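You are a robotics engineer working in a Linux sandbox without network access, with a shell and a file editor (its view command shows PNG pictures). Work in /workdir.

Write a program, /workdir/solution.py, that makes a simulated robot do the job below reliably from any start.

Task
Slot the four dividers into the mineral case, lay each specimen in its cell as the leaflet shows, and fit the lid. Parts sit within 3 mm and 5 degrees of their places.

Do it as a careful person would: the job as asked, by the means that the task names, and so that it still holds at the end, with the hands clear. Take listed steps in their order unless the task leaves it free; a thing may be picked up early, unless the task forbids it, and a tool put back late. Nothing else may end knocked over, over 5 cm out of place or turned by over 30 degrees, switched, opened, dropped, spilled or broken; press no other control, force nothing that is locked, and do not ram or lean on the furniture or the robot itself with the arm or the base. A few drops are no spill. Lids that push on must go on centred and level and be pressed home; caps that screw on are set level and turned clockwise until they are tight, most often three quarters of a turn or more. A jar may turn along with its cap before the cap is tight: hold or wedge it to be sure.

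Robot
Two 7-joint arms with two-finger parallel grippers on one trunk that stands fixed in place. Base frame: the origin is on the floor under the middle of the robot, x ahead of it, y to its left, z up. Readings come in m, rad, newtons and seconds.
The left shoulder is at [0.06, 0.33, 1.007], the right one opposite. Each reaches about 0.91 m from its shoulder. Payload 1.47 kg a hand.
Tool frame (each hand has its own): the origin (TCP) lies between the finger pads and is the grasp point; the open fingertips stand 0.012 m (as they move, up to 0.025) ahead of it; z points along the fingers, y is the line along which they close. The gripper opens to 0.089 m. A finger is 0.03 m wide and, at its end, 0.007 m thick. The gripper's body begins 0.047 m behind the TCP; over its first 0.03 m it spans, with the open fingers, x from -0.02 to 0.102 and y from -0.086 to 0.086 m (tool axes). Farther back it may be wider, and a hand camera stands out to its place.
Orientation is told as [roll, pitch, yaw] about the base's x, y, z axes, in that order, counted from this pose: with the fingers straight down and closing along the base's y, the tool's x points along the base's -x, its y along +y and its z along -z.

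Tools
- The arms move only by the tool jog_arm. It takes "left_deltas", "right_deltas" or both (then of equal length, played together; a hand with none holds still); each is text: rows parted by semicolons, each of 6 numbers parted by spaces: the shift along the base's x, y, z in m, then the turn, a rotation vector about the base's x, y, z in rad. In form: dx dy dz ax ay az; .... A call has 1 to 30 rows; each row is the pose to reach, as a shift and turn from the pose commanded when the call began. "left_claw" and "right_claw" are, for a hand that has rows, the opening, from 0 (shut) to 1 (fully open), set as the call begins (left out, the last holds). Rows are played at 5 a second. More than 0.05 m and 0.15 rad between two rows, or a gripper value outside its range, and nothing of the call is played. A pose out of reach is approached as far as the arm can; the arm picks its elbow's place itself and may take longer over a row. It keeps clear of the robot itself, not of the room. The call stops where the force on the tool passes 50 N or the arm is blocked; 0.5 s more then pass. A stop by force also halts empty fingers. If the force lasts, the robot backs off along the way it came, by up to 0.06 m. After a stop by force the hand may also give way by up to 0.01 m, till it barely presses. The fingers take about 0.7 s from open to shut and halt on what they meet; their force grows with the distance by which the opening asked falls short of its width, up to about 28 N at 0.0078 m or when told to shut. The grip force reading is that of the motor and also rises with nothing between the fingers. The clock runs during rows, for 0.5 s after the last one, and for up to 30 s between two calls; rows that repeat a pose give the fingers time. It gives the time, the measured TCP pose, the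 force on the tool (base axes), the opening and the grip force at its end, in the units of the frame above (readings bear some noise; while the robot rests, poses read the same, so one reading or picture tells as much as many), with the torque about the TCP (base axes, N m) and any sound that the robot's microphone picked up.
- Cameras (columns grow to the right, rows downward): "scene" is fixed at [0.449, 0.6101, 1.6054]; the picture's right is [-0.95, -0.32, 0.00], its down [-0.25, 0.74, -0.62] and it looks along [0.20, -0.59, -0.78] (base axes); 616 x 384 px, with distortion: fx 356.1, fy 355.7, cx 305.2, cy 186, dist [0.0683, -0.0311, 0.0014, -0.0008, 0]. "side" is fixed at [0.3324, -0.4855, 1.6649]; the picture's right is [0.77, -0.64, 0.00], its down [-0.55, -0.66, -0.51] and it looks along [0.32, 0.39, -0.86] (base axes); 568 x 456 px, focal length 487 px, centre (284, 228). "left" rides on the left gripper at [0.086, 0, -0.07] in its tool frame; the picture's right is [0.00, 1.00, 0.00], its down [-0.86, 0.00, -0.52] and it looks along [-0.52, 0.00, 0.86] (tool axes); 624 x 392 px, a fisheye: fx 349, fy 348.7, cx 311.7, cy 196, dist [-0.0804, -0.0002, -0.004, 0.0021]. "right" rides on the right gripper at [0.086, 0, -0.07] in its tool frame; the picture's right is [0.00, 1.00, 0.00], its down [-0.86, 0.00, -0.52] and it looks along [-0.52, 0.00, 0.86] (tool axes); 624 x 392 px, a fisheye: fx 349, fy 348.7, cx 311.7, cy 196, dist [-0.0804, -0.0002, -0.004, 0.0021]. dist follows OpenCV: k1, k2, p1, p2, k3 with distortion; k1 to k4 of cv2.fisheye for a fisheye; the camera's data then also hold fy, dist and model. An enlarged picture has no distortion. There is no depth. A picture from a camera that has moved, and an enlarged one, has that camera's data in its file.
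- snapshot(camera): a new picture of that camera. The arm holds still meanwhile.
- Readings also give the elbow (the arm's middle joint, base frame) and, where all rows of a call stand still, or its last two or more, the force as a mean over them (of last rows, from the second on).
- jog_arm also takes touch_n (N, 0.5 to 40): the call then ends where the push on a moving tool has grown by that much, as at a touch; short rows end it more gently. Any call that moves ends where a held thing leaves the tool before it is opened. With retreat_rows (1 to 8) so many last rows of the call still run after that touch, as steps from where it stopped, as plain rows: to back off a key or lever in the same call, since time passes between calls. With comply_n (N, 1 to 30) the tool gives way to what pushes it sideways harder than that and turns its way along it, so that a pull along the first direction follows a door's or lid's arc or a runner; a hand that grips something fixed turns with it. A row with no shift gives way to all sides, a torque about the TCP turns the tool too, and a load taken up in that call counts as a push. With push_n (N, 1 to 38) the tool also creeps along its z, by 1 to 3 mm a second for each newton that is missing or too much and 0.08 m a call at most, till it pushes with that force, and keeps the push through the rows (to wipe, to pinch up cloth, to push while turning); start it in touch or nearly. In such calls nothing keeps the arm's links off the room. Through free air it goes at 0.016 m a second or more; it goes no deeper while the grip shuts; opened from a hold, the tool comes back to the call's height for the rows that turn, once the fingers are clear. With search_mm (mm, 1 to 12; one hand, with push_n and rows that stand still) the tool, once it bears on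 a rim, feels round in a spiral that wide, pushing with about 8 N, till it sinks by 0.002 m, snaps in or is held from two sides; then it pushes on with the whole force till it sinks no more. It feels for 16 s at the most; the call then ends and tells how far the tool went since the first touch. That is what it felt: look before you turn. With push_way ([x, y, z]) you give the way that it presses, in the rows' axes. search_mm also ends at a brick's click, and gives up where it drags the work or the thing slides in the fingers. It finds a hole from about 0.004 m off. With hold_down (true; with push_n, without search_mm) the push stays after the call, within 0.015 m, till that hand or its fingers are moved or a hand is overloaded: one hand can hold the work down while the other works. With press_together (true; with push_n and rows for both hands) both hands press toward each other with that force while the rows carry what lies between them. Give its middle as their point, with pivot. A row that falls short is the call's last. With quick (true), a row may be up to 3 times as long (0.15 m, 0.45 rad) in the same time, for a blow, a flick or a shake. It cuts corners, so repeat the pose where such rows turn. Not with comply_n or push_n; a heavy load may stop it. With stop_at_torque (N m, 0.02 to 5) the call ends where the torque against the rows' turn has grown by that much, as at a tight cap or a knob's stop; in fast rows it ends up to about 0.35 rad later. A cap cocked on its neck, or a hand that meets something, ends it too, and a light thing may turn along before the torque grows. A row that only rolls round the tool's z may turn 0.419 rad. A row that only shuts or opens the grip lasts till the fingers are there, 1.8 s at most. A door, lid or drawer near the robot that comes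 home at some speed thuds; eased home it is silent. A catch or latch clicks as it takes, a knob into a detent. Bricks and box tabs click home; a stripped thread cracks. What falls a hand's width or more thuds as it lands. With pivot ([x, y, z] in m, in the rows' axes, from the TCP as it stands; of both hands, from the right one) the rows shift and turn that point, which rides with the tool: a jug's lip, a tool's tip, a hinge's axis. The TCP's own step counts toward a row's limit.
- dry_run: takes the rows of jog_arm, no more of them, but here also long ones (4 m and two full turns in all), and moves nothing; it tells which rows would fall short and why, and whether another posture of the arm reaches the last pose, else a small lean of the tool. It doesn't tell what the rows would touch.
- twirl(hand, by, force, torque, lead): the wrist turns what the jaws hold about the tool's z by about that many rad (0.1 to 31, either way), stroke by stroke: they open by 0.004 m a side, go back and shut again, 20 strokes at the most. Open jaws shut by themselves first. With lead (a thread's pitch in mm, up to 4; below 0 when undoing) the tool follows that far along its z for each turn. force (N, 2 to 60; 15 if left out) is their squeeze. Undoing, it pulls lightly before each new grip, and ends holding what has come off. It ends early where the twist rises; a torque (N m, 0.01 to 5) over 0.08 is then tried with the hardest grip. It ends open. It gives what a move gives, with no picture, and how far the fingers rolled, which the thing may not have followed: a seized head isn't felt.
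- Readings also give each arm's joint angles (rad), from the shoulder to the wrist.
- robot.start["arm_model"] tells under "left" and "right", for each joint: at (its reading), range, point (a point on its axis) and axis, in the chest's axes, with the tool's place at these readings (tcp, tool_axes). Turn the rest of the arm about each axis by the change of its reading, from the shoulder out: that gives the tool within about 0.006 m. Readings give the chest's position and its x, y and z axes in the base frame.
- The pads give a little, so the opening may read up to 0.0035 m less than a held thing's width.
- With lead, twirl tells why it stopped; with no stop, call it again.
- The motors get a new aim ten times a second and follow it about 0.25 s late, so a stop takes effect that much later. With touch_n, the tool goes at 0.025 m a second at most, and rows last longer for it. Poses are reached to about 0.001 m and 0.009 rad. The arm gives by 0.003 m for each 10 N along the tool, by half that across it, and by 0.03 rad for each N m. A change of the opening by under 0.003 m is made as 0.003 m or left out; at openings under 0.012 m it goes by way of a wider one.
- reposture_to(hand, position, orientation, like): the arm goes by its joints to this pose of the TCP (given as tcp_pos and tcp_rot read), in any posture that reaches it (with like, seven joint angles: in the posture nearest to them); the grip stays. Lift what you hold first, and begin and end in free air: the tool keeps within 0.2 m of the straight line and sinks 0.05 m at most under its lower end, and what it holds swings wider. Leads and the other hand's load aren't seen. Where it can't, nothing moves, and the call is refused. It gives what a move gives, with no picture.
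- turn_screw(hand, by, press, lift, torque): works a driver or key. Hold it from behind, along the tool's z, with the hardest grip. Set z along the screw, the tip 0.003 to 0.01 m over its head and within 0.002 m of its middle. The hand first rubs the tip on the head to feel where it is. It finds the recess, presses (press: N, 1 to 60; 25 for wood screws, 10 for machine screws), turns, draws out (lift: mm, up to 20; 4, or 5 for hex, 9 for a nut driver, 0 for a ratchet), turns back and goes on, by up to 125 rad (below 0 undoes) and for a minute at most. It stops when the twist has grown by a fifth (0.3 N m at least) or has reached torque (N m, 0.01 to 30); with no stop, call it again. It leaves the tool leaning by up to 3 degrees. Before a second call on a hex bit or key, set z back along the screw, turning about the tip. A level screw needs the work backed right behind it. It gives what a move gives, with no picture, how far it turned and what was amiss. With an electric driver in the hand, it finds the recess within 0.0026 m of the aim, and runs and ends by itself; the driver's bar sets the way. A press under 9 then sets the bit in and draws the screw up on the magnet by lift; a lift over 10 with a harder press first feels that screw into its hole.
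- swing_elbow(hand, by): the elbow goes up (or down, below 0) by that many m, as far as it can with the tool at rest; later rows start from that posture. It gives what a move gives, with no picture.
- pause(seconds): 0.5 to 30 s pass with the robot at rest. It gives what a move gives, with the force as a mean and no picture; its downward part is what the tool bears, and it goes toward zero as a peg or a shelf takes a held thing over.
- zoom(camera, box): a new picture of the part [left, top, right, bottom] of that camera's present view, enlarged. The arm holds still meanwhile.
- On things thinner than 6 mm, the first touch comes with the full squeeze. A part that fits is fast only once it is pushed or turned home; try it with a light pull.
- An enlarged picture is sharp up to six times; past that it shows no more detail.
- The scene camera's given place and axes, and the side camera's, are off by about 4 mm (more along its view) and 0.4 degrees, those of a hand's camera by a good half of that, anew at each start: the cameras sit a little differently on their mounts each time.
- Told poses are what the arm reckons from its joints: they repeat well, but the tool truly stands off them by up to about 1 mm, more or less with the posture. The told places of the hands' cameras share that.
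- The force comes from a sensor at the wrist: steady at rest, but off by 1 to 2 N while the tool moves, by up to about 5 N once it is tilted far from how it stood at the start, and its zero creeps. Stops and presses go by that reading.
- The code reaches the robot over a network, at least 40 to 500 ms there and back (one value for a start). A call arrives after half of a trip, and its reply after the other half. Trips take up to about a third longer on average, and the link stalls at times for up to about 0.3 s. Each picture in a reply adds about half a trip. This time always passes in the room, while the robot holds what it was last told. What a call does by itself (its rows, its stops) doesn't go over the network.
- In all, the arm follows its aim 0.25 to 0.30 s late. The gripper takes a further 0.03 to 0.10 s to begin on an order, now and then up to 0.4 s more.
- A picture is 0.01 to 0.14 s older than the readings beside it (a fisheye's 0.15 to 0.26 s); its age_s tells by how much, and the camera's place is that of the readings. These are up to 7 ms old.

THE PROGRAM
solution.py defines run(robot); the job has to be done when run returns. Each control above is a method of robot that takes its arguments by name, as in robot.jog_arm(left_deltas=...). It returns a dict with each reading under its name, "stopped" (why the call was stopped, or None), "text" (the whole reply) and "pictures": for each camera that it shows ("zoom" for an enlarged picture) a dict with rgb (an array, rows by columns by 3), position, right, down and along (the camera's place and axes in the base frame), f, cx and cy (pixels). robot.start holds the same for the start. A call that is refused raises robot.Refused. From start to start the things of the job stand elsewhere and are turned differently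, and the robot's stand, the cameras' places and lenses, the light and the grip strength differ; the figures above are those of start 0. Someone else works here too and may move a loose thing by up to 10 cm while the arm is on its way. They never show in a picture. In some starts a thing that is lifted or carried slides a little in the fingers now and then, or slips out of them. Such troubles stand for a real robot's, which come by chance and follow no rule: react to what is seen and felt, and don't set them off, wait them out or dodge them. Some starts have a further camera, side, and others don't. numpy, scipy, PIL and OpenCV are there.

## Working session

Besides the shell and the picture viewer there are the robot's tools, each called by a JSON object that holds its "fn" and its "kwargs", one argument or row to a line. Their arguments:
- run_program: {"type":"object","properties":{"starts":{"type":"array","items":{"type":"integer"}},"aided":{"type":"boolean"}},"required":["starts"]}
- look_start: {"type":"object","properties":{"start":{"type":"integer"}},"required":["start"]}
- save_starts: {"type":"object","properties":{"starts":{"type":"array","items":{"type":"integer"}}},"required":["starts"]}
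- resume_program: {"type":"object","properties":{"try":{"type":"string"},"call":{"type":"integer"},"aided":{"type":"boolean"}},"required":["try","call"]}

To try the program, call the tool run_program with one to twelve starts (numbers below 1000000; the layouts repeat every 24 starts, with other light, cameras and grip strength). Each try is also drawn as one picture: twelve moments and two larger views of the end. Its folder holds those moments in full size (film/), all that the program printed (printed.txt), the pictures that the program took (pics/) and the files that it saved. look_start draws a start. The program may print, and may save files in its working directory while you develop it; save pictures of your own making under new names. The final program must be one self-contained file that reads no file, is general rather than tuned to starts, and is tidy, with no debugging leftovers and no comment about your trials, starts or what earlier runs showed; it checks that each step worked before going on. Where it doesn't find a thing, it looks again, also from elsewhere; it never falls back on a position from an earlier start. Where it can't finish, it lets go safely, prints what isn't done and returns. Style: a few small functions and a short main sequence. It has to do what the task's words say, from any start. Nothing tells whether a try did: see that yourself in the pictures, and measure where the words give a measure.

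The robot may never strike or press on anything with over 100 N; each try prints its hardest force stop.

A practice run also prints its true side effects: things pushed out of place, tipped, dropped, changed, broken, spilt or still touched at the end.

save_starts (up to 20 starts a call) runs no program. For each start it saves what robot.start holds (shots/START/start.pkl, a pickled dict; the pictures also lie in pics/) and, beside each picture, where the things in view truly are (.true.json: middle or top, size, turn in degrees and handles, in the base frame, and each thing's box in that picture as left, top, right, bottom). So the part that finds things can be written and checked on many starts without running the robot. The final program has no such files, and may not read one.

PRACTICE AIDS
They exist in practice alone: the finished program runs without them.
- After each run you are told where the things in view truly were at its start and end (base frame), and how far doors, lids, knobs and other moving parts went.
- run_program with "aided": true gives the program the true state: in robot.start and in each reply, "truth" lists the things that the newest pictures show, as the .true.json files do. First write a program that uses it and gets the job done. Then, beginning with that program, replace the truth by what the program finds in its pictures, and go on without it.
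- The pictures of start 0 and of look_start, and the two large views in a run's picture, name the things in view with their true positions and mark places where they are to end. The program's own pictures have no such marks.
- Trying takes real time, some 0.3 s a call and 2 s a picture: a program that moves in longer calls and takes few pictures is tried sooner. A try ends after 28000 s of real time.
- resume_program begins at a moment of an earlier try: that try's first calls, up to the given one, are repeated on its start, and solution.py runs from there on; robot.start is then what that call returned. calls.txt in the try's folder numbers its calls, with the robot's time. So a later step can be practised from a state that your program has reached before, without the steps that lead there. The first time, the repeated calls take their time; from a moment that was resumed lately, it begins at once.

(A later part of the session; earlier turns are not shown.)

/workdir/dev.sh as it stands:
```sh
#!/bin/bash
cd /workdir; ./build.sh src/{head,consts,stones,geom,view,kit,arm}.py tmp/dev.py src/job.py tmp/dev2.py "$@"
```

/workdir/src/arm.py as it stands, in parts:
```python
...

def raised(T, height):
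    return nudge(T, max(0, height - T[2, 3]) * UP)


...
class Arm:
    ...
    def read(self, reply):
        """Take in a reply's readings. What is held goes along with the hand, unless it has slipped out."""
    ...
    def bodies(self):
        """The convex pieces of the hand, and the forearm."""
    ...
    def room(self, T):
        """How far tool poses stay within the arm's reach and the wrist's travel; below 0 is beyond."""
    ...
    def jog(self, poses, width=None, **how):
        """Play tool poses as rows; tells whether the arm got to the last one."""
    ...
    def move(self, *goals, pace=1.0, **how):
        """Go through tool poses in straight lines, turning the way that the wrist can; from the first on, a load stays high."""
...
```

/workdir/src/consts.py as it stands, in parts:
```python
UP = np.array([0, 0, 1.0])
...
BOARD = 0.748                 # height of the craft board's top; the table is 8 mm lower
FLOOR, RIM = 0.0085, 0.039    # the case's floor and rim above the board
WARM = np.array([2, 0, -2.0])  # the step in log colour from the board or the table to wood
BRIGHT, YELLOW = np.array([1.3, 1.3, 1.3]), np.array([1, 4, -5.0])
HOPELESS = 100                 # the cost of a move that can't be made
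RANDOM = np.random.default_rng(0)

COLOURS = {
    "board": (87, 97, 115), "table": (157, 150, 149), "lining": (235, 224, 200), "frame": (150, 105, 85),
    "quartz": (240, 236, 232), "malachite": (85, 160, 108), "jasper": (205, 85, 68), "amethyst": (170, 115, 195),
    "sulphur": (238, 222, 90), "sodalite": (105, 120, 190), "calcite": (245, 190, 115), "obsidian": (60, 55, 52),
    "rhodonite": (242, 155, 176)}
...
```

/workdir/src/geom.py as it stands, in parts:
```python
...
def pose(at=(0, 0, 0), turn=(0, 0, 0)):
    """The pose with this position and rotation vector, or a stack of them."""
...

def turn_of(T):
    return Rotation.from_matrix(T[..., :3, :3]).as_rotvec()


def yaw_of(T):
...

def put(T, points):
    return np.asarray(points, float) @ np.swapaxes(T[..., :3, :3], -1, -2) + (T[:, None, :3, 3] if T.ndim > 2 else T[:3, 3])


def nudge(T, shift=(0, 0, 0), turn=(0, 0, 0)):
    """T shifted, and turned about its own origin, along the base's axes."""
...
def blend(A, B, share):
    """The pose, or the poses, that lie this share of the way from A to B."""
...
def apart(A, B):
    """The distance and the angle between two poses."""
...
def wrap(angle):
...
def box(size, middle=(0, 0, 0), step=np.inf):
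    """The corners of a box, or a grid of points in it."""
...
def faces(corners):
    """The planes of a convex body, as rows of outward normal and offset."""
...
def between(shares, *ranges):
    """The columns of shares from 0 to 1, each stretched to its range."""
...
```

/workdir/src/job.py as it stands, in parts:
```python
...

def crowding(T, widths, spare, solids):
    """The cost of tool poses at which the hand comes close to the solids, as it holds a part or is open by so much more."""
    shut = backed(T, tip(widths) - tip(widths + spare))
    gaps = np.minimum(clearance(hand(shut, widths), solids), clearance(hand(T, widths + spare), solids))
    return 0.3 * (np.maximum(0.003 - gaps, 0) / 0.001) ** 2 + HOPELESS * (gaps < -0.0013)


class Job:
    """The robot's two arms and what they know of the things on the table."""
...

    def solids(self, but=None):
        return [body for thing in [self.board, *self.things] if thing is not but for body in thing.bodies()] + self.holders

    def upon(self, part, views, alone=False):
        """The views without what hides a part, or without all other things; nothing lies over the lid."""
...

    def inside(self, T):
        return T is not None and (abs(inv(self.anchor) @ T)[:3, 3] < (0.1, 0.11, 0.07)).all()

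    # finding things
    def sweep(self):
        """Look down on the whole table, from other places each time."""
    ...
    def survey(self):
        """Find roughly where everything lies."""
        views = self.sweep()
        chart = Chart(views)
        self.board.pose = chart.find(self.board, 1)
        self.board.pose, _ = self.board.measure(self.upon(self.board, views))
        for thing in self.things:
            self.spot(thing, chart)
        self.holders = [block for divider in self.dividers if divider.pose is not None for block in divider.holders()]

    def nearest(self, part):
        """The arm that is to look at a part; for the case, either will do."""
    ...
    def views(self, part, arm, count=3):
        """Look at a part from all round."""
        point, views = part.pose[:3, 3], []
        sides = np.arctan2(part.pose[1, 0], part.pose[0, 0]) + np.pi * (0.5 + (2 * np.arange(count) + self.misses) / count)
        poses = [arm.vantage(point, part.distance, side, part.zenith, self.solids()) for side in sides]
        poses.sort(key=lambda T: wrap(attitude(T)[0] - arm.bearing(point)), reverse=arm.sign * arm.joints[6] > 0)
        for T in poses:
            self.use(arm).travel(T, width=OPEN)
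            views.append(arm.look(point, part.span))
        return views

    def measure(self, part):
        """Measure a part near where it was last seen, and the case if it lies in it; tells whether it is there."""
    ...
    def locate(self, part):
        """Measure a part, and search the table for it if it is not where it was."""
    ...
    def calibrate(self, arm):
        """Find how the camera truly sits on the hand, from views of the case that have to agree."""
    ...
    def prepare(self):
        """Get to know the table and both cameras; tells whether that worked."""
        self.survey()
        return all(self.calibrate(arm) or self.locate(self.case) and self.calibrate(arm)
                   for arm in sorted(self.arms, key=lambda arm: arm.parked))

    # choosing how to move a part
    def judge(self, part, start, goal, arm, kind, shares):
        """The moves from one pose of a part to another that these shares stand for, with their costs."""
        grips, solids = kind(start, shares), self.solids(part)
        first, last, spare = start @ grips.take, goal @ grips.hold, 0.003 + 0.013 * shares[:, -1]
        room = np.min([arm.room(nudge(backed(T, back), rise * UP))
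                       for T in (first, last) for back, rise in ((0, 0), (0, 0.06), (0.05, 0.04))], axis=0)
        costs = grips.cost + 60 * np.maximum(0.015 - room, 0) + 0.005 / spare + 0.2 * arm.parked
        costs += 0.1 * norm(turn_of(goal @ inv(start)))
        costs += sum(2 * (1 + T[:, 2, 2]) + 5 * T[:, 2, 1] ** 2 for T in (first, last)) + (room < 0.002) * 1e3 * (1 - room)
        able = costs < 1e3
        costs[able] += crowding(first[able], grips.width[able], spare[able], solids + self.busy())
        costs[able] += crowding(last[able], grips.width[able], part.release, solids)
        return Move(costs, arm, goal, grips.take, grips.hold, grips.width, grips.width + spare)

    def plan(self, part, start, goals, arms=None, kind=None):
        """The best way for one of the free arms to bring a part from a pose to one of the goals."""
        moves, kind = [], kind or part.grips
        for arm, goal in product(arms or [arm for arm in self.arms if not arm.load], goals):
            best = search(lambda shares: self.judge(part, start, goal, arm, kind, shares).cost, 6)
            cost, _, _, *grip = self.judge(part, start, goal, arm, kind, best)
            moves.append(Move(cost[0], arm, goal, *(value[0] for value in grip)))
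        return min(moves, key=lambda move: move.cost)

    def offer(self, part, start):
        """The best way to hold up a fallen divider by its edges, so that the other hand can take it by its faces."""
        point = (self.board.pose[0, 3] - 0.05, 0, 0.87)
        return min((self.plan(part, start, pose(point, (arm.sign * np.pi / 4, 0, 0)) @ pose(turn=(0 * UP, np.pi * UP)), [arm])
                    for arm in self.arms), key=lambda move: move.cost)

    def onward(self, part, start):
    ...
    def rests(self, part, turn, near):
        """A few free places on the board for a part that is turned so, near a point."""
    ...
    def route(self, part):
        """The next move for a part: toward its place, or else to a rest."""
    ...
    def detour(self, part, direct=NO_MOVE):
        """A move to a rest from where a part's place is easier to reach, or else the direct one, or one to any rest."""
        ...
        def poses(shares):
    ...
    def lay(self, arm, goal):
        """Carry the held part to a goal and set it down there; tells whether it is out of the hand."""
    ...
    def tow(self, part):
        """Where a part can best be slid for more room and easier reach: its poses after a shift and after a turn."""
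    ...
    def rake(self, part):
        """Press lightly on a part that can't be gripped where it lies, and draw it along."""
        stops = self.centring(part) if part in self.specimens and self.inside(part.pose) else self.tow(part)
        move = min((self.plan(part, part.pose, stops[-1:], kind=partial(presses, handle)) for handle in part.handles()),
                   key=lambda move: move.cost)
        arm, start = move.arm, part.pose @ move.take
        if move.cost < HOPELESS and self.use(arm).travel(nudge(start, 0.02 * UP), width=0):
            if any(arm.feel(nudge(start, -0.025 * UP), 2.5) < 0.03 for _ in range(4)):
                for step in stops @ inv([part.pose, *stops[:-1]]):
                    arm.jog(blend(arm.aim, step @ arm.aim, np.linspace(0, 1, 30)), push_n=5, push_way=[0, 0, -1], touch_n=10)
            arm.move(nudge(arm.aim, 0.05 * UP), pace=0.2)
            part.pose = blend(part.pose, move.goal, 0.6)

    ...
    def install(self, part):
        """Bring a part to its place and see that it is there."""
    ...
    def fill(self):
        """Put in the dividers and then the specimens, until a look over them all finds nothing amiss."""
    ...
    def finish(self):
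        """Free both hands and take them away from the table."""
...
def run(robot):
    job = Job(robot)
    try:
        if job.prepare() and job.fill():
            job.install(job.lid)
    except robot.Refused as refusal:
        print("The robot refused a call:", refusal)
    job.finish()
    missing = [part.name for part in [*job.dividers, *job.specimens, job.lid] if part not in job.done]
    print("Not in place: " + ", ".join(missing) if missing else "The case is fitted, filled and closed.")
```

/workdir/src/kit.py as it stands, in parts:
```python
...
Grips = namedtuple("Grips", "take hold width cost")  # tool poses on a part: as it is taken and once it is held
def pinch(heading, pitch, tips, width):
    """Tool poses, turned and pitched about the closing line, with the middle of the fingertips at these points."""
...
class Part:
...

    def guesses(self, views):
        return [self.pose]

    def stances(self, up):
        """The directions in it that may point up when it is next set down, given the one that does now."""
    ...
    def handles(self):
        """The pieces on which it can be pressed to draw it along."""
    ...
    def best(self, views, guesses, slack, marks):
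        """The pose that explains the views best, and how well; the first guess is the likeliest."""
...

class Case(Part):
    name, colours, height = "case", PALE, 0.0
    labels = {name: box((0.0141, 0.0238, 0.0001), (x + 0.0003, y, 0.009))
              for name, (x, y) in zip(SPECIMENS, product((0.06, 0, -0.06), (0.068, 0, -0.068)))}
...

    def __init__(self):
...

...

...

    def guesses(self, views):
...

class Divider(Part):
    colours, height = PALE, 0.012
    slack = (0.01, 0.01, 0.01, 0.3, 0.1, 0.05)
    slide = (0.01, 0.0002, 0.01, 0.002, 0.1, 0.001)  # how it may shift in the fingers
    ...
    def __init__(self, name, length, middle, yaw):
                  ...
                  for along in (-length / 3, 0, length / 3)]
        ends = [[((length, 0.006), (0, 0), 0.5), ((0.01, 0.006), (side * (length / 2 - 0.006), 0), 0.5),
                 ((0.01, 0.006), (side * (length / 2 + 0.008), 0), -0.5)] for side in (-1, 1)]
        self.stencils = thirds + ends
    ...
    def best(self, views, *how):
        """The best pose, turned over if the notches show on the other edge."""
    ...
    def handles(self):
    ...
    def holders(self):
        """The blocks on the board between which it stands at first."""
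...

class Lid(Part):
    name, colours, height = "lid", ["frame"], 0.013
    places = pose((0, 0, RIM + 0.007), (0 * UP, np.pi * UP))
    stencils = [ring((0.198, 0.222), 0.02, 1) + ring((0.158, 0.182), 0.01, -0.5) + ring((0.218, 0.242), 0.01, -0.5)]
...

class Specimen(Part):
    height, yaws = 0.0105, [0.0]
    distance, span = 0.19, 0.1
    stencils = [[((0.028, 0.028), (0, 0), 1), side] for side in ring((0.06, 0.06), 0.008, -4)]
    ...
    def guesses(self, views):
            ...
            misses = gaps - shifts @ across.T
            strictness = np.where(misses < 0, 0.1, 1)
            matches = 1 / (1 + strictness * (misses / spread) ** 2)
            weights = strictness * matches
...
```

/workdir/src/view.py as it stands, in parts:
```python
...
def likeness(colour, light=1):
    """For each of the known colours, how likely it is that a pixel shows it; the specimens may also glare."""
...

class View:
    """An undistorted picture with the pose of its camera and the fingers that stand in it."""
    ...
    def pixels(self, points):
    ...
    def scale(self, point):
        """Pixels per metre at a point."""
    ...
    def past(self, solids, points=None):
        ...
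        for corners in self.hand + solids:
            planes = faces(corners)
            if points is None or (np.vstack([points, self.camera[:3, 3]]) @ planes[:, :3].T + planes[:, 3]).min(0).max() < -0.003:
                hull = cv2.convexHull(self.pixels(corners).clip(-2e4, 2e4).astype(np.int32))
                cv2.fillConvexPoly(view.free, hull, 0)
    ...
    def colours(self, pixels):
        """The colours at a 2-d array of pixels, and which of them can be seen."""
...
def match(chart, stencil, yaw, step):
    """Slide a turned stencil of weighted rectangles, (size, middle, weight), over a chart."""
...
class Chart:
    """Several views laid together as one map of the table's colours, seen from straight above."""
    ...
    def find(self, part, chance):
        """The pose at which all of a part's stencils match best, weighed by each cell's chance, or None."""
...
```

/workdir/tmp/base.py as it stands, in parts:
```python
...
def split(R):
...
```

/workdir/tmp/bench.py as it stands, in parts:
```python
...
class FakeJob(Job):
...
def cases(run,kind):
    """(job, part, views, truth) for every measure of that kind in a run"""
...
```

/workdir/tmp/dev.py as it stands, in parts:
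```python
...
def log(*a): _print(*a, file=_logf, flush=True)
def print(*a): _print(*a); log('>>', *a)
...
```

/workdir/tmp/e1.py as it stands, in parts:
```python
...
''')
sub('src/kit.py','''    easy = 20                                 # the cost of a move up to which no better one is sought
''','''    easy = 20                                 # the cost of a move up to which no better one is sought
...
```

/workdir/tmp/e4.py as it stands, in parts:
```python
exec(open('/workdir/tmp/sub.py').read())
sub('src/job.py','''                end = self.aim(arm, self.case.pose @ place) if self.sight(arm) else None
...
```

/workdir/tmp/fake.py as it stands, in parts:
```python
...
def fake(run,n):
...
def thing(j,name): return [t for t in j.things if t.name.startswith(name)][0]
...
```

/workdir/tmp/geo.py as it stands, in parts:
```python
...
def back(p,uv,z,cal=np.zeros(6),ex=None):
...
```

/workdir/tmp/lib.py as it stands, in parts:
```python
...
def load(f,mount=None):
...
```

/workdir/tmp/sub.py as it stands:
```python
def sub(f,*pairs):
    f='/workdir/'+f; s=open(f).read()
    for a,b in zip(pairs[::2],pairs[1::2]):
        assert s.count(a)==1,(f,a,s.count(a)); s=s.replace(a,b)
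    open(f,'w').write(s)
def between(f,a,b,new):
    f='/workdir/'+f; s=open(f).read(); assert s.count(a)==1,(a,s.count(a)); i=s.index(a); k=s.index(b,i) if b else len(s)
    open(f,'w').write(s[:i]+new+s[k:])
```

```bash
cd /workdir; python3 - <<'EOF'
exec(open('/workdir/tmp/sub.py').read())
sub('src/kit.py','''        ends = [[((length, 0.006), (0, 0), 0.5), ((0.01, 0.006), (side * (length / 2 - 0.006), 0), 0.5),
                 ((0.01, 0.006), (side * (length / 2 + 0.008), 0), -0.5)] for side in (-1, 1)]''','''        ends = [[((length, 0.006), (0, 0), 0.2), ((0.01, 0.006), (side * (length / 2 - 0.006), 0), 0.8),
                 ((0.01, 0.006), (side * (length / 2 + 0.008), 0), -0.8)] for side in (-1, 1)]''')
EOF
for r in 44 45 46 50 51 52 53; do echo == $r; grep -E "^(MEASURE.* False|ROUTE.*REST|RAKE|TAKE.* False|SIGHT.* (False|lost)|UNSTACK|SWEEP|PUTDOWN|INSTALL.*False|INSPECT)" runs/036_start$r/log.txt | cut -c1-110 | tail -n +2; grep -c "left the tool" runs/036_start$r/log.txt; grep -E "^SIGHT" runs/036_start$r/log.txt | awk '{print $2,$3}' | uniq -c | awk '$1>1' | tr '\n' ';'; echo; done
```

```text
== 44
ROUTE jasper right REST [ 0.552 -0.113  0.759] cost 0.4 w 34.0+15.9 take [ 0.3  -0.03 -0.04] hold [-0.79 -0.04
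ROUTE malachite right REST [ 0.552 -0.113  0.759] cost 0.8 w 35.0+15.4 take [-2.21  0.07  0.26] hold [0.58 0.1
ROUTE sodalite right REST [ 0.552 -0.113  0.759] cost 0.3 w 32.4+16.0 take [ 2.19 -0.03  0.05] hold [ 2.22 -0.
INSPECT missing [] call 653 (19s)
0

== 45
ROUTE jasper right REST [ 0.634 -0.134  0.757] cost 0.5 w 33.9+16.0 take [-1.91 -0.    0.01] hold [ 2.35 -0.  
ROUTE sodalite right REST [ 0.554 -0.114  0.757] cost 0.4 w 32.4+15.8 take [ 1.81  0.02 -0.08] hold [ 2.21  0.
INSPECT missing [] call 646 (19s)
1

== 46
ROUTE jasper right REST [ 0.633 -0.116  0.759] cost 0.4 w 33.9+16.0 take [-1.53 -0.    0.04] hold [-0.78 -0.03
ROUTE sodalite right REST [ 0.553 -0.115  0.759] cost 0.5 w 32.3+15.9 take [0.85 0.03 0.01] hold [-0.89  0.01 
ROUTE rhodonite right REST [ 0.553 -0.115  0.759] cost 1.0 w 30.5+12.9 take [-1.47  0.    0.38] hold [-2.17 -0
INSPECT missing [] call 681 (19s)
0
      2 near long;
== 50
ROUTE jasper right REST [ 0.632 -0.116  0.758] cost 0.9 w 33.8+16.0 take [ 1.07 -0.1   0.26] hold [ 2.49  0.19
ROUTE sodalite right REST [ 0.572 -0.115  0.758] cost 0.5 w 32.3+16.0 take [0.42 0.11 0.05] hold [ 2.27 -0.09 
ROUTE sulphur right REST [ 0.552 -0.115  0.758] cost 0.7 w 32.8+16.0 take [1.73 0.08 0.4 ] hold [ 0.88 -0.01 -
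INSPECT missing [] call 657 (18s)
0

== 51
ROUTE sodalite right REST [0.576 0.155 0.758] cost 3.5 w 33.1+3.6 take [2.51 0.01 0.08] hold [ 2.43 -0.    0.0
INSPECT missing [] call 640 (20s)
0
      2 sodalite True;
== 52
ROUTE jasper right REST [ 0.557 -0.114  0.759] cost 0.6 w 33.9+16.0 take [-0.95  0.03 -0.05] hold [ 2.36 -0.04
ROUTE malachite right REST [ 0.557 -0.114  0.759] cost 0.7 w 35.0+15.0 take [-2.52  0.06  0.02] hold [ 0.58 -0
ROUTE sodalite right REST [ 0.557 -0.114  0.759] cost 1.2 w 34.0+15.7 take [-1.26 -0.04  0.27] hold [-0.52  0.
INSPECT missing [] call 645 (20s)
0

== 53
ROUTE jasper right REST [ 0.558 -0.215  0.759] cost 0.5 w 33.9+16.0 take [ 1.33  0.02 -0.02] hold [-0.78 -0.03
ROUTE malachite right REST [ 0.558 -0.215  0.759] cost 0.6 w 34.9+13.9 take [ 2.53  0.01 -0.03] hold [ 0.54 -0
ROUTE calcite right REST [ 0.557 -0.115  0.759] cost 0.9 w 31.0+12.4 take [1.69 0.09 0.26] hold [ 0.86 -0.16 -
INSPECT missing [] call 671 (19s)
0
```

```bash
cd /workdir; awk 'length>125 {print FILENAME":"FNR": "length": "$0}' src/*.py; python3 - <<'EOF'
import ast,re
src=''.join(open(f'/workdir/src/{f}.py').read() for f in 'head consts stones geom view kit arm job'.split())
t=ast.parse(src)
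names=[n.name for n in ast.walk(t) if isinstance(n,(ast.FunctionDef,ast.ClassDef))]
for n in ast.walk(t):
    if isinstance(n,(ast.Import,ast.ImportFrom)): names+=[a.asname or a.name for a in n.names]
    if isinstance(n,ast.Name) and isinstance(n.ctx,ast.Store): names.append(n.id)
    if isinstance(n,ast.Attribute) and isinstance(n.ctx,ast.Store): names.append(n.attr)
print([n for n in set(names) if len(re.findall(r'\b%s\b'%n,src))<2])
print(sorted([(n.end_lineno-n.lineno+1,n.name) for n in ast.walk(t) if isinstance(n,ast.FunctionDef)])[-10:])
print([n.name for n in ast.walk(t) if isinstance(n,(ast.FunctionDef,ast.ClassDef)) and not ast.get_docstring(n)])
EOF
```

```text
src/arm.py:105: 128:         """Go through tool poses in straight lines, turning the way that the wrist can; from the first on, a load stays high."""
src/job.py:90: 129:         return min(self.arms, key=lambda arm: norm(part.pose[:3, 3] - arm.shoulder) + 0.15 * self.inside(part.pose) * arm.parked)
src/job.py:210: 126:         return min((self.plan(part, start, pose(point, (arm.sign * np.pi / 4, 0, 0)) @ pose(turn=(0 * UP, np.pi * UP)), [arm])
src/job.py:261: 138:             return 12 * norm(shares - 0.5, axis=1) ** 2 + crowding(T, arm.width, part.release, solids) + HOPELESS * (arm.room(T) < -0.003)
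src/job.py:311: 131:         slides = [pose(drop * UP, (0, tilt, 0)) for drop in (0, 0.003, 0.006) for tilt in sorted(0.03 * np.arange(-4, 5), key=abs)]
src/job.py:350: 147:         if not any(self.lay(arm, goal) for goal in goals + self.rests(arm.load, pose(turn=turn_of(arm.load.pose)), arm.pose[:3, 3] - (0.1, 0, 0))):
src/job.py:374: 126:         stops, grips = ways[10::10, rubbing.max(0) < 1.5 * rubbing[0] + 0.004], part.grips(part.pose, RANDOM.random((300, 6)))
src/kit.py:19: 127:     return Grips(holds, holds, 0 * x, 20 * (x ** 2 + y ** 2) + 200 * norm(aside, axis=0) + 500 * (corners[:, 2].min() - BOARD))
src/kit.py:168: 126:         colour, seen = view.colours(view.pixels(put(T, [box((0.02, 0, 0), notch, 0.001) + facing for notch in self.notches])))
src/kit.py:200: 127:         side, pitch, lean, along, height = between(shares, (0, 1), (-0.25, 0.6), (-0.4, 0.4), (-0.012, 0.012), (-0.009, 0.004))
src/kit.py:211: 126:         side, pitch, lean, along, depth = between(shares, (0, 1), (-0.4, 0.4), (-0.09, 0.09), (-0.025, 0.025), (0.002, 0.007))
src/kit.py:310: 131:         """The last pose, then upright turns and all others, by how well they fill its silhouettes, which may lack a glossy rim."""
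src/kit.py:324: 140:             shifts = np.linalg.solve((weights @ squares).reshape(-1, 3, 3) + 0.02 * np.eye(3), (weights * gaps @ across)[..., None])[..., 0]
src/kit.py:337: 131:         heading, pitch, roll, aside, depth = between(shares, (-3.3, 3.3), (-0.6, 1.05), (-0.45, 0.45), (-0.009, 0.009), (0, 0.014))
src/view.py:52: 130:             if points is None or (np.vstack([points, self.camera[:3, 3]]) @ planes[:, :3].T + planes[:, 3]).min(0).max() < -0.003:
src/view.py:66: 128:             lines = cv2.createLineSegmentDetector(quant=1.0).detect(np.uint8(80 * np.log(self.rgb[..., channel] + 12) - 195))[0]
src/view.py:67: 152:             cv2.polylines(blank, [np.int32(16 * ends) for ends in lines.reshape(-1, 2, 2) if norm(ends[0] - ends[1]) > 0.02 * scale], False, 0, shift=4)
src/view.py:181: 151:             self.maps = {name: self.maps[name] + weight * like for name, like in likeness(colour, np.clip(board / COLOURS["board"], 0.7, 1.4)).items()}
['run']
[(17, 'install'), (17, 'jog'), (17, 'silhouette'), (19, 'calibrate'), (19, 'detour'), (19, 'guesses'), (21, 'edges'), (21, 'guesses'), (25, 'take'), (27, 'fit')]
['turn_of', 'yaw_of', 'put', 'wrap', 'camera_pose', 'Case', 'Divider', 'Lid', 'Specimen', 'raised', 'run', '__init__', 'pixels', '__init__', 'bodies', 'guesses', 'measure', 'screens', '__init__', 'screens', 'guesses', '__init__', 'measure', 'handles', 'grips', 'screens', 'guesses', '__init__', 'screens', 'measure', '__init__', 'bearing', 'open_to', 'zoom', '__init__', 'other', 'solids', 'inside', 'free_hands', 'poses', 'cost', 'poses', 'cost', 'misses', 'poses', 'cost']
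```

```bash
cd /workdir; python3 - <<'EOF'
exec(open('/workdir/tmp/sub.py').read())
sub('src/consts.py','''WARM = np.array([2, 0, -2.0])  # the step in log colour from the board or the table to wood
BRIGHT, YELLOW = np.array([1.3, 1.3, 1.3]), np.array([1, 4, -5.0])
HOPELESS = 100                 # the cost of a move that can't be made
RANDOM = np.random.default_rng(0)
''','''HOPELESS = 100                # the cost of a move that can't be made
RANDOM = np.random.default_rng(0)

# Tints: the steps in log colour into wood, into a divider's upper face and into its side.
WARM, BRIGHT, YELLOW = np.array([(2, 0, -2), (1.3, 1.3, 1.3), (1, 4, -5)])
''')
sub('src/geom.py','''def turn_of(T):
''','''def turn_of(T):
    """A pose's rotation vector."""
''','''def put(T, points):
    return np.asarray(points, float) @ np.swapaxes(T[..., :3, :3], -1, -2) + (T[:, None, :3, 3] if T.ndim > 2 else T[:3, 3])
''','''def put(T, points):
    """Points moved by a pose, or by each of a stack of poses."""
    shift = T[:, None, :3, 3] if T.ndim > 2 else T[:3, 3]
    return np.asarray(points, float) @ np.swapaxes(T[..., :3, :3], -1, -2) + shift
''')
sub('src/arm.py','''        """Go through tool poses in straight lines, turning the way that the wrist can; from the first on, a load stays high."""
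''','''        """Go through tool poses in straight lines, turning as the wrist can; after the first, a load stays high."""
''','''def raised(T, height):
''','''def raised(T, height):
    """A tool pose lifted to this height, unless it is higher."""
''')
sub('src/job.py','''        return min(self.arms, key=lambda arm: norm(part.pose[:3, 3] - arm.shoulder) + 0.15 * self.inside(part.pose) * arm.parked)
''','''        wake = 0.15 * self.inside(part.pose)
        return min(self.arms, key=lambda arm: norm(part.pose[:3, 3] - arm.shoulder) + wake * arm.parked)
''','''        point = (self.board.pose[0, 3] - 0.05, 0, 0.87)
        return min((self.plan(part, start, pose(point, (arm.sign * np.pi / 4, 0, 0)) @ pose(turn=(0 * UP, np.pi * UP)), [arm])
                    for arm in self.arms), key=lambda move: move.cost)
''','''        point, turns = (self.board.pose[0, 3] - 0.05, 0, 0.87), pose(turn=(0 * UP, np.pi * UP))
        return cheapest(self.plan(part, start, pose(point, (arm.sign * np.pi / 4, 0, 0)) @ turns, [arm])
                        for arm in self.arms)
''','''        return min(moves, key=lambda move: move.cost)
''','''        return cheapest(moves)
''','''        move = min((self.plan(part, part.pose, stops[-1:], kind=partial(presses, handle)) for handle in part.handles()),
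                   key=lambda move: move.cost)
''','''        move = cheapest(self.plan(part, part.pose, stops[-1:], kind=partial(presses, spot)) for spot in part.handles())
''','''def crowding(''','''def cheapest(moves):
    return min(moves, key=lambda move: move.cost)


def crowding(''','''            return 12 * norm(shares - 0.5, axis=1) ** 2 + crowding(T, arm.width, part.release, solids) + HOPELESS * (arm.room(T) < -0.003)
''','''            return (12 * norm(shares - 0.5, axis=1) ** 2 + crowding(T, arm.width, part.release, solids)
                    + HOPELESS * (arm.room(T) < -0.003))
''','''        slides = [pose(drop * UP, (0, tilt, 0)) for drop in (0, 0.003, 0.006) for tilt in sorted(0.03 * np.arange(-4, 5), key=abs)]
        T, support = part.best(self.upon(part, views), arm.pose @ np.array(slides) @ arm.grip, part.slide, part.marks)
''','''        tilts = sorted(0.03 * np.arange(-4, 5), key=abs)
        slides = np.array([pose(drop * UP, (0, tilt, 0)) for drop in (0, 0.003, 0.006) for tilt in tilts])
        T, support = part.best(self.upon(part, views), arm.pose @ slides @ arm.grip, part.slide, part.marks)
''','''        if not any(self.lay(arm, goal) for goal in goals + self.rests(arm.load, pose(turn=turn_of(arm.load.pose)), arm.pose[:3, 3] - (0.1, 0, 0))):
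''','''        goals += self.rests(arm.load, pose(turn=turn_of(arm.load.pose)), arm.pose[:3, 3] - (0.1, 0, 0))
        if not any(self.lay(arm, goal) for goal in goals):
''','''        stops, grips = ways[10::10, rubbing.max(0) < 1.5 * rubbing[0] + 0.004], part.grips(part.pose, RANDOM.random((300, 6)))
''','''        stops = ways[10::10, rubbing.max(0) < 1.5 * rubbing[0] + 0.004]
        grips = part.grips(part.pose, RANDOM.random((300, 6)))
''','''    def inside(self, T):
''','''    def inside(self, T):
        """Whether a pose lies in or on the case."""
''','''    def solids(self, but=None):
''','''    def solids(self, but=None):
        """All that a hand has to keep clear of."""
''','''        """Find roughly where everything lies."""
        views = self.sweep()
        chart = Chart(views)
        self.board.pose = chart.find(self.board, 1)
''','''        """Find roughly where everything lies; tells whether the board was seen."""
        views = self.sweep()
        chart = Chart(views)
        self.board.pose = chart.find(self.board, 1)
        if self.board.pose is None:
            return False
''','''divider.holders()]
''','''divider.holders()]
        return True
''','''        self.survey()
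        return all(self.calibrate(arm) or self.locate(self.case) and self.calibrate(arm)
                   for arm in sorted(self.arms, key=lambda arm: arm.parked))
''','''        return any(self.survey() for _ in range(3)) and all(
            self.calibrate(arm) or self.locate(self.case) and self.calibrate(arm)
            for arm in sorted(self.arms, key=lambda arm: arm.parked))
''','''    job = Job(robot)
    try:
        if job.prepare() and job.fill():
            job.install(job.lid)
    except robot.Refused as refusal:
        print("The robot refused a call:", refusal)
    job.finish()
''','''    job = Job(robot)
    try:
        if job.prepare() and job.fill():
            job.install(job.lid)
    except Exception as trouble:
        print("Stopped early:", repr(trouble))
    with suppress(robot.Refused):
        job.finish()
''')
sub('src/kit.py','''    return Grips(holds, holds, 0 * x, 20 * (x ** 2 + y ** 2) + 200 * norm(aside, axis=0) + 500 * (corners[:, 2].min() - BOARD))
''','''    costs = 20 * (x ** 2 + y ** 2) + 200 * norm(aside, axis=0) + 500 * (corners[:, 2].min() - BOARD)
    return Grips(holds, holds, 0 * x, costs)
''','''        colour, seen = view.colours(view.pixels(put(T, [box((0.02, 0, 0), notch, 0.001) + facing for notch in self.notches])))
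''','''        strips = [box((0.02, 0, 0), notch, 0.001) + facing for notch in self.notches]
        colour, seen = view.colours(view.pixels(put(T, strips)))
''','''        side, pitch, lean, along, height = between(shares, (0, 1), (-0.25, 0.6), (-0.4, 0.4), (-0.012, 0.012), (-0.009, 0.004))
''','''        side, pitch, lean, along, height = between(
            shares, (0, 1), (-0.25, 0.6), (-0.4, 0.4), (-0.012, 0.012), (-0.009, 0.004))
''','''        side, pitch, lean, along, depth = between(shares, (0, 1), (-0.4, 0.4), (-0.09, 0.09), (-0.025, 0.025), (0.002, 0.007))
''','''        side, pitch, lean, along, depth = between(
            shares, (0, 1), (-0.4, 0.4), (-0.09, 0.09), (-0.025, 0.025), (0.002, 0.007))
''','''        """The last pose, then upright turns and all others, by how well they fill its silhouettes, which may lack a glossy rim."""
''','''        """The last pose, then upright turns and all others, by how well they fill its silhouettes."""
''','''            strictness = np.where(misses < 0, 0.1, 1)
''','''            strictness = np.where(misses < 0, 0.1, 1)  # a silhouette may lack a glossy rim
''','''            shifts = np.linalg.solve((weights @ squares).reshape(-1, 3, 3) + 0.02 * np.eye(3), (weights * gaps @ across)[..., None])[..., 0]
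''','''            stiffness = (weights @ squares).reshape(-1, 3, 3) + 0.02 * np.eye(3)
            shifts = np.linalg.solve(stiffness, (weights * gaps @ across)[..., None])[..., 0]
''','''        heading, pitch, roll, aside, depth = between(shares, (-3.3, 3.3), (-0.6, 1.05), (-0.45, 0.45), (-0.009, 0.009), (0, 0.014))
''','''        heading, pitch, roll, aside, depth = between(
            shares, (-3.3, 3.3), (-0.6, 1.05), (-0.45, 0.45), (-0.009, 0.009), (0, 0.014))
''','''class Case(Part):
''','''class Case(Part):
    """The mineral case; the coloured labels on its floor tell its front from its back."""
''','''class Divider(Part):
''','''class Divider(Part):
    """A strip that stands on edge: the long ones are notched from above, the short ones from below."""
''','''class Lid(Part):
''','''class Lid(Part):
    """The glazed lid with its knob; it fits either way round."""
''','''class Specimen(Part):
''','''class Specimen(Part):
    """A faceted stone, known by its colour and its shape."""
''','''    def guesses(self, views):
        return [self.pose]
''','''    def guesses(self, views):
        """The poses from which its fit to the views starts."""
        return [self.pose]
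''')
sub('src/view.py','''            planes = faces(corners)
            if points is None or (np.vstack([points, self.camera[:3, 3]]) @ planes[:, :3].T + planes[:, 3]).min(0).max() < -0.003:
''','''            if points is None or cuts(corners, np.vstack([points, self.camera[:3, 3]])):
''','''class View:''','''def cuts(corners, points):
    """Whether a convex body may reach in between these points."""
    planes = faces(corners)
    return (points @ planes[:, :3].T + planes[:, 3]).min(0).max() < -0.003


class View:''','''            lines = cv2.createLineSegmentDetector(quant=1.0).detect(np.uint8(80 * np.log(self.rgb[..., channel] + 12) - 195))[0]
            cv2.polylines(blank, [np.int32(16 * ends) for ends in lines.reshape(-1, 2, 2) if norm(ends[0] - ends[1]) > 0.02 * scale], False, 0, shift=4)
''','''            level = np.uint8(80 * np.log(self.rgb[..., channel] + 12) - 195)
            lines = cv2.createLineSegmentDetector(quant=1.0).detect(level)[0]
            for ends in [] if lines is None else lines.reshape(-1, 2, 2):
                if norm(ends[0] - ends[1]) > 0.02 * scale:
                    cv2.polylines(blank, [np.int32(16 * ends)], False, 0, shift=4)
''','''            self.maps = {name: self.maps[name] + weight * like for name, like in likeness(colour, np.clip(board / COLOURS["board"], 0.7, 1.4)).items()}
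''','''            likes = likeness(colour, np.clip(board / COLOURS["board"], 0.7, 1.4))
            self.maps = {name: self.maps[name] + weight * like for name, like in likes.items()}
''')
EOF
awk 'length>120 {print FILENAME":"FNR": "length": "$0}' src/*.py
```

```text
src/arm.py:85: 121:         return np.min([0.644 - stretch, (2.75 - abs(roll)) / 10, (bend - 0.2) / 10, (-along[..., 2] - 0.45) / 5], axis=0)
src/arm.py:140: 124:         """Open the fingers by so much and draw them back. In a snug cell they narrow early, so as not to lift its walls."""
src/job.py:14: 124:     """The cost of tool poses at which the hand comes close to the solids, as it holds a part or is open by so much more."""
src/job.py:50: 123:         return [body for thing in [self.board, *self.things] if thing is not but for body in thing.bodies()] + self.holders
src/job.py:76: 121:         """Give a part the pose at which the chart shows it best, rather near its last one and not under other things."""
src/job.py:77: 123:         twins = [body for thing in self.dividers if thing is not part and part in self.dividers for body in thing.bodies()]
src/job.py:105: 123:         sides = np.arctan2(part.pose[1, 0], part.pose[0, 0]) + np.pi * (0.5 + (2 * np.arange(count) + self.misses) / count)
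src/job.py:170: 122:         fits = [(view.camera, *self.case.measure([view])) for view in self.upon(self.case, self.views(self.case, arm, 5))]
src/job.py:202: 123:         costs += sum(2 * (1 + T[:, 2, 2]) + 5 * T[:, 2, 1] ** 2 for T in (first, last)) + (room < 0.002) * 1e3 * (1 - room)
src/job.py:249: 121:             turn = nudge(turn, turn=share * min(wrap(yaw_of(self.case.pose @ part.places) - yaw_of(turn)), key=abs) * UP)
src/job.py:368: 123:         """Make a move; a part that is to change hands stays held. Where it can't be taken, its neighbours are measured."""
src/job.py:407: 125:                     arm.jog(blend(arm.aim, step @ arm.aim, np.linspace(0, 1, 30)), push_n=5, push_way=[0, 0, -1], touch_n=10)
src/kit.py:29: 123:     proof, glimpse = 0.55, 0.44               # the share of its outline that has to be seen: from all round, from one side
src/kit.py:151: 123:         rails, core = box((self.length, 0.004, 0.024), step=(0.018, 1, 1)), box((self.length, 0, 0.016), step=(0.03, 1, 1))
src/kit.py:220: 122:         holds = flat @ pinch(np.pi * side.round(), pitch, np.c_[along + 0.052 * np.sign(along), 0 * along, height], 0.024)
src/kit.py:296: 123:             like = cv2.GaussianBlur(likeness(view.rgb[::4, ::4])[self.name], (0, 0), 0.0018 * view.scale(self.pose[:3, 3]))
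src/kit.py:326: 123:         gaps = offset - np.vstack([(across @ turns @ self.solids[0].T).max(2) for turns in np.array_split(self.turns, 20)])
src/kit.py:349: 123:         turns = pose(turn=turn_of(inv(start))) @ pinch(heading, pitch, (0, 0, 0), 0) @ pose(turn=np.outer(roll, (1, 0, 0)))
```

```bash
cd /workdir; python3 - <<'EOF'
exec(open('/workdir/tmp/sub.py').read())
sub('src/arm.py','''        return np.min([0.644 - stretch, (2.75 - abs(roll)) / 10, (bend - 0.2) / 10, (-along[..., 2] - 0.45) / 5], axis=0)
''','''        return np.min([0.644 - stretch, (2.75 - abs(roll)) / 10, (bend - 0.2) / 10, (-along[..., 2] - 0.45) / 5], 0)
''','''        """Open the fingers by so much and draw them back. In a snug cell they narrow early, so as not to lift its walls."""
''','''        """Open the fingers by so much and draw them back; in a snug cell they narrow early, not to lift its walls."""
''')
sub('src/job.py','''    """The cost of tool poses at which the hand comes close to the solids, as it holds a part or is open by so much more."""
''','''    """The cost of tool poses at which the hand comes close to solids, holding a part or open by so much more."""
''','''        return [body for thing in [self.board, *self.things] if thing is not but for body in thing.bodies()] + self.holders
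''','''        return bodies([self.board, *self.things], but) + self.holders
''','''        """Give a part the pose at which the chart shows it best, rather near its last one and not under other things."""
        twins = [body for thing in self.dividers if thing is not part and part in self.dividers for body in thing.bodies()]
        others = [body for thing in self.things if thing is not part for body in thing.bodies()]
''','''        """Give a part the pose at which the chart shows it best, rather near its last one and under nothing else."""
        twins, others = bodies(self.dividers if part in self.dividers else [], part), bodies(self.things, part)
''','''def cheapest(moves):''','''def bodies(things, but):
    """The solids of all these things but one."""
    return [body for thing in things if thing is not but for body in thing.bodies()]


def cheapest(moves):''','''        point, views = part.pose[:3, 3], []
        sides = np.arctan2(part.pose[1, 0], part.pose[0, 0]) + np.pi * (0.5 + (2 * np.arange(count) + self.misses) / count)
''','''        point, lengthwise, views = part.pose[:3, 3], np.arctan2(part.pose[1, 0], part.pose[0, 0]), []
        sides = lengthwise + np.pi * (0.5 + (2 * np.arange(count) + self.misses) / count)
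''','''        fits = [(view.camera, *self.case.measure([view])) for view in self.upon(self.case, self.views(self.case, arm, 5))]
''','''        views = self.upon(self.case, self.views(self.case, arm, 5))
        fits = [(view.camera, *self.case.measure([view])) for view in views]
''','''        costs += 0.1 * norm(turn_of(goal @ inv(start)))
        costs += sum(2 * (1 + T[:, 2, 2]) + 5 * T[:, 2, 1] ** 2 for T in (first, last)) + (room < 0.002) * 1e3 * (1 - room)
''','''        costs += 0.1 * norm(turn_of(goal @ inv(start))) + (room < 0.002) * 1e3 * (1 - room)
        costs += sum(2 * (1 + T[:, 2, 2]) + 5 * T[:, 2, 1] ** 2 for T in (first, last))
''','''            turn = nudge(turn, turn=share * min(wrap(yaw_of(self.case.pose @ part.places) - yaw_of(turn)), key=abs) * UP)
''','''            askew = min(wrap(yaw_of(self.case.pose @ part.places) - yaw_of(turn)), key=abs)
            turn = nudge(turn, turn=share * askew * UP)
''','''        """Make a move; a part that is to change hands stays held. Where it can't be taken, its neighbours are measured."""
''','''        """Make a move; a part that is to change hands stays held. If it can't be taken, its neighbours are measured."""
''','''                    arm.jog(blend(arm.aim, step @ arm.aim, np.linspace(0, 1, 30)), push_n=5, push_way=[0, 0, -1], touch_n=10)
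''','''                    stroke = blend(arm.aim, step @ arm.aim, np.linspace(0, 1, 30))
                    arm.jog(stroke, push_n=5, push_way=[0, 0, -1], touch_n=10)
''')
sub('src/kit.py','''# the share of its outline that has to be seen: from all round, from one side''','''# how much of its outline has to be seen: from all round, from one side''',
'''        rails, core = box((self.length, 0.004, 0.024), step=(0.018, 1, 1)), box((self.length, 0, 0.016), step=(0.03, 1, 1))
''','''        rails = box((self.length, 0.004, 0.024), step=(0.018, 1, 1))
        core = box((self.length, 0, 0.016), step=(0.03, 1, 1))
''','''        holds = flat @ pinch(np.pi * side.round(), pitch, np.c_[along + 0.052 * np.sign(along), 0 * along, height], 0.024)
''','''        tips = np.c_[along + 0.052 * np.sign(along), 0 * along, height]
        holds = flat @ pinch(np.pi * side.round(), pitch, tips, 0.024)
''','''            like = cv2.GaussianBlur(likeness(view.rgb[::4, ::4])[self.name], (0, 0), 0.0018 * view.scale(self.pose[:3, 3]))
''','''            blur = 0.0018 * view.scale(self.pose[:3, 3])
            like = cv2.GaussianBlur(likeness(view.rgb[::4, ::4])[self.name], (0, 0), blur)
''','''        gaps = offset - np.vstack([(across @ turns @ self.solids[0].T).max(2) for turns in np.array_split(self.turns, 20)])
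''','''        batches = np.array_split(self.turns, 20)
        gaps = offset - np.vstack([(across @ turns @ self.solids[0].T).max(2) for turns in batches])
''','''        turns = pose(turn=turn_of(inv(start))) @ pinch(heading, pitch, (0, 0, 0), 0) @ pose(turn=np.outer(roll, (1, 0, 0)))
''','''        rolls = pose(turn=np.outer(roll, (1, 0, 0)))
        turns = pose(turn=turn_of(inv(start))) @ pinch(heading, pitch, (0, 0, 0), 0) @ rolls
''')
EOF
awk 'length>120 {print FILENAME":"FNR": "length": "$0}' src/*.py
cat > tmp/moves.py <<'EOF'
import glob,re,os,numpy as np
for run in sorted(glob.glob('/workdir/runs/0[23]*_start*')):
    if not os.path.exists(run+'/log.txt'): continue
    L=open(run+'/log.txt').read().split('\n')
    s=[l for l in L if l.startswith('SURVEY')]
    if not s: continue
    P={}
    for it in s[0][7:].split('; '):
        m=re.match(r'(.*?) \[(.*?)\]',it)
        if m: P[m[1]]=np.array(m[2].split(),float)*1e3
    out=[]
    for l in L:
        m=re.match(r'MEASURE (.*?) (True|False) \[(.*?)\]',l)
        if m and m[1] in P and m[2]=='True':
            d=np.linalg.norm(np.array(m[3].split(),float)[:2]-P.pop(m[1]))
            if d>12: out.append((m[1],round(d)))
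    print(os.path.basename(run),out,sum(l.startswith('TAKE') and ' False' in l for l in L),sum(l.startswith('MEASURE') and ' False' in l for l in L))
EOF
python3 tmp/moves.py
```

```text
021_start1 [] 0 14
021_start3 [('obsidian', 320)] 0 1
021_start7 [] 0 13
021_start8 [] 0 19
022_start12 [] 0 0
022_start13 [] 0 0
022_start14 [] 0 0
022_start15 [] 0 0
022_start17 [] 1 0
022_start18 [] 1 0
022_start19 [] 0 0
022_start20 [] 0 0
023_start21 [] 19 7
023_start22 [] 2 19
023_start23 [] 15 1
023_start24 [('case', 80)] 3 16
023_start25 [('near long divider', 479)] 13 2
023_start26 [] 13 3
023_start27 [] 1 2
023_start40 [] 2 0
024_start28 [('calcite', 28)] 13 13
024_start29 [] 1 0
024_start30 [] 0 0
024_start31 [] 0 1
024_start32 [('case', 97)] 0 1
024_start33 [] 3 1
024_start34 [] 1 1
024_start64 [] 0 0
032_start35 [] 0 0
032_start36 [] 0 0
032_start37 [] 0 0
032_start38 [] 0 0
032_start39 [] 0 0
032_start41 [] 0 0
032_start42 [] 0 0
032_start43 [] 0 0
035_start44 [] 0 0
035_start45 [] 0 0
035_start46 [] 0 0
035_start47 [] 0 0
035_start48 [] 0 0
035_start49 [] 0 0
035_start50 [] 0 0
035_start51 [] 0 0
036_start44 [] 0 0
036_start45 [] 0 0
036_start46 [] 0 0
036_start48 [] 0 0
036_start50 [] 0 0
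036_start51 [] 0 0
036_start52 [] 0 0
036_start53 [] 0 0
```

```bash
cd /workdir; cat > tmp/ch4.py <<'EOF'
exec(open('/workdir/tmp/bench.py').read())
for run in sorted(glob.glob('/workdir/runs/0[23]*_start*')):
    fs=sorted(glob.glob(f'{run}/00[1-6]_sweep.pkl'))
    if len(fs)<6 or not any(l.startswith('SURVEY') for l in open(run+'/log.txt')): continue
    views=[load(f) for f in fs]; j=FakeJob(); j.sweep=lambda: views
    j.things=[j.case,j.lid,*j.dividers]
    ok=j.survey()
    y=[d.pose[1,3]-j.case.pose[1,3] for d in j.dividers]
    print(os.path.basename(run),ok,np.round(y,2),'' if min(y[:2])>0.2 and max(y[2:])<-0.2 else 'WRONG',end=' | ',flush=True)
EOF
timeout 570 python3 tmp/ch4.py | tr '|' '\n' | awk '{print}' | paste - - 
```

```text
021_start1 True [ 0.27  0.26 -0.26 -0.26]  	 021_start3 True [ 0.27  0.27 -0.26 -0.27]  
 021_start7 True [ 0.26  0.26 -0.27 -0.27]  	 021_start8 True [ 0.27  0.27 -0.27 -0.27]  
 022_start12 True [ 0.26  0.26 -0.27 -0.27]  	 022_start13 True [ 0.26  0.27 -0.27 -0.27]  
 022_start14 True [ 0.26  0.26 -0.27 -0.27]  	 022_start15 True [ 0.27  0.27 -0.27 -0.27]  
 022_start17 True [ 0.27  0.27 -0.27 -0.27]  	 022_start18 True [ 0.27  0.26 -0.26 -0.26]  
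 022_start19 True [ 0.26  0.26 -0.26 -0.27]  	 022_start20 True [ 0.26  0.27 -0.27 -0.26]  
 023_start21 True [ 0.26  0.26 -0.27 -0.27]  	 023_start22 True [ 0.27  0.27 -0.27 -0.27]  
 023_start23 True [ 0.26  0.26 -0.27 -0.27]  	 023_start24 True [ 0.27  0.27 -0.27 -0.27]  
 023_start25 True [ 0.26  0.26 -0.27 -0.27]  	 023_start26 True [ 0.27  0.27 -0.26 -0.26]  
 023_start27 True [ 0.26  0.26 -0.27 -0.27]  	 023_start40 True [ 0.26  0.26 -0.27 -0.27]  
 024_start28 True [ 0.27  0.27 -0.27 -0.27]  	 024_start29 True [ 0.26  0.26 -0.27 -0.27]  
 024_start30 True [ 0.26  0.26 -0.27 -0.27]  	 024_start31 True [ 0.27  0.27 -0.27 -0.27]  
 024_start32 True [ 0.26  0.26 -0.26 -0.27]  	 024_start33 True [ 0.26  0.26 -0.26 -0.26]  
 024_start34 True [ 0.27  0.27 -0.27 -0.26]  	 024_start64 True [ 0.27  0.27 -0.27 -0.27]  
 032_start35 True [ 0.27  0.27 -0.27 -0.27]  	 032_start36 True [ 0.26  0.26 -0.27 -0.26]  
 032_start37 True [ 0.26  0.26 -0.27 -0.27]  	 032_start38 True [ 0.26  0.26 -0.26 -0.26]  
 032_start39 True [ 0.26  0.26 -0.27 -0.27]  	 032_start41 True [ 0.26  0.26 -0.27 -0.27]  
 032_start42 True [ 0.27  0.27 -0.27 -0.27]  	 032_start43 True [ 0.26  0.26 -0.27 -0.26]  
 035_start44 True [ 0.27  0.26 -0.27 -0.27]  	 035_start45 True [ 0.27  0.27 -0.27 -0.27]  
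 035_start46 True [ 0.27  0.27 -0.27 -0.27]  	 035_start47 True [ 0.26  0.26 -0.27 -0.27]  
 035_start48 True [ 0.27  0.27 -0.26 -0.26]  	 035_start49 True [ 0.26  0.26 -0.27 -0.27]  
 035_start50 True [ 0.26  0.26 -0.26 -0.26]  	 035_start51 True [ 0.26  0.26 -0.27 -0.27]  
 	
```

```bash
cd /workdir; cat > tmp/smoke.py <<'EOF'
exec(open('/workdir/tmp/fake.py').read())
import ast,builtins
src=''.join(open(f'/workdir/src/{f}.py').read() for f in 'head consts stones geom view kit arm job'.split())
import symtable
top=symtable.symtable(src,'s','exec'); G={s.get_name() for s in top.get_symbols() if s.is_assigned() or s.is_imported() or s.is_namespace()}
def walk(t):
    for s in t.get_symbols():
        if s.is_global() and s.is_referenced() and s.get_name() not in G and not hasattr(builtins,s.get_name()): print('UNDEFINED',t.get_name(),s.get_name())
    for c in t.get_children(): walk(c)
walk(top)
views=[load(f) for f in sorted(glob.glob('/workdir/runs/036_start48/00[1-6]_sweep.pkl'))]; j=FakeJob(); j.sweep=lambda: views
print(j.survey(),[(t.name,t.pose[:2,3].round(2)) for t in j.dividers])
for kind in (Divider,Specimen,Lid):
    for k,(j,part,views,tr,n) in enumerate(cases('036_start52',kind)):
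        if k>1: break
        T0=part.pose; part.pose=nudge(T0,(0.003,0.002,0))
        part.pose,_=part.measure(j.upon(part,views,part in j.dividers)); T,s=part.measure(j.upon(part,views),[part.pose])
        print(part.name,round(s,2),np.round(apart(T,T0),4))
j=fake('036_start52',20); d=j.dividers[0]
print(j.route(d).cost, j.detour(d).cost)
d.pose=pose((0.56,0.0,0.75))@pose(turn=(0,0,1.57))@pose(turn=(1.57,0,0)); print(j.offer(d,d.pose).cost, j.tow(d).shape)
print(cheapest(j.plan(d,d.pose,j.tow(d)[-1:],kind=partial(presses,spot)) for spot in d.handles()).cost)
j=fake('036_start52',90); print(j.route(j.specimens[4]).cost, j.nearest(j.case).side)
EOF
timeout 500 python3 tmp/smoke.py; ./dev.sh
```

```text
True [('far long divider', array([0.59, 0.27])), ('near long divider', array([0.55, 0.27])), ('left short divider', array([ 0.81, -0.26])), ('right short divider', array([ 0.77, -0.26]))]
far long divider 0.82 [0.     0.0001]
far long divider 0.87 [0.001  0.0012]
jasper 0.8 [0.     0.0001]
jasper 0.83 [0.     0.0003]
lid 0.82 [0. 0.]
lid 0.73 [0.     0.0001]
0.4940656994811541 inf
14.061120610844721 (2, 4, 4)
0.49627808837281084
3.746436754412981 left
```

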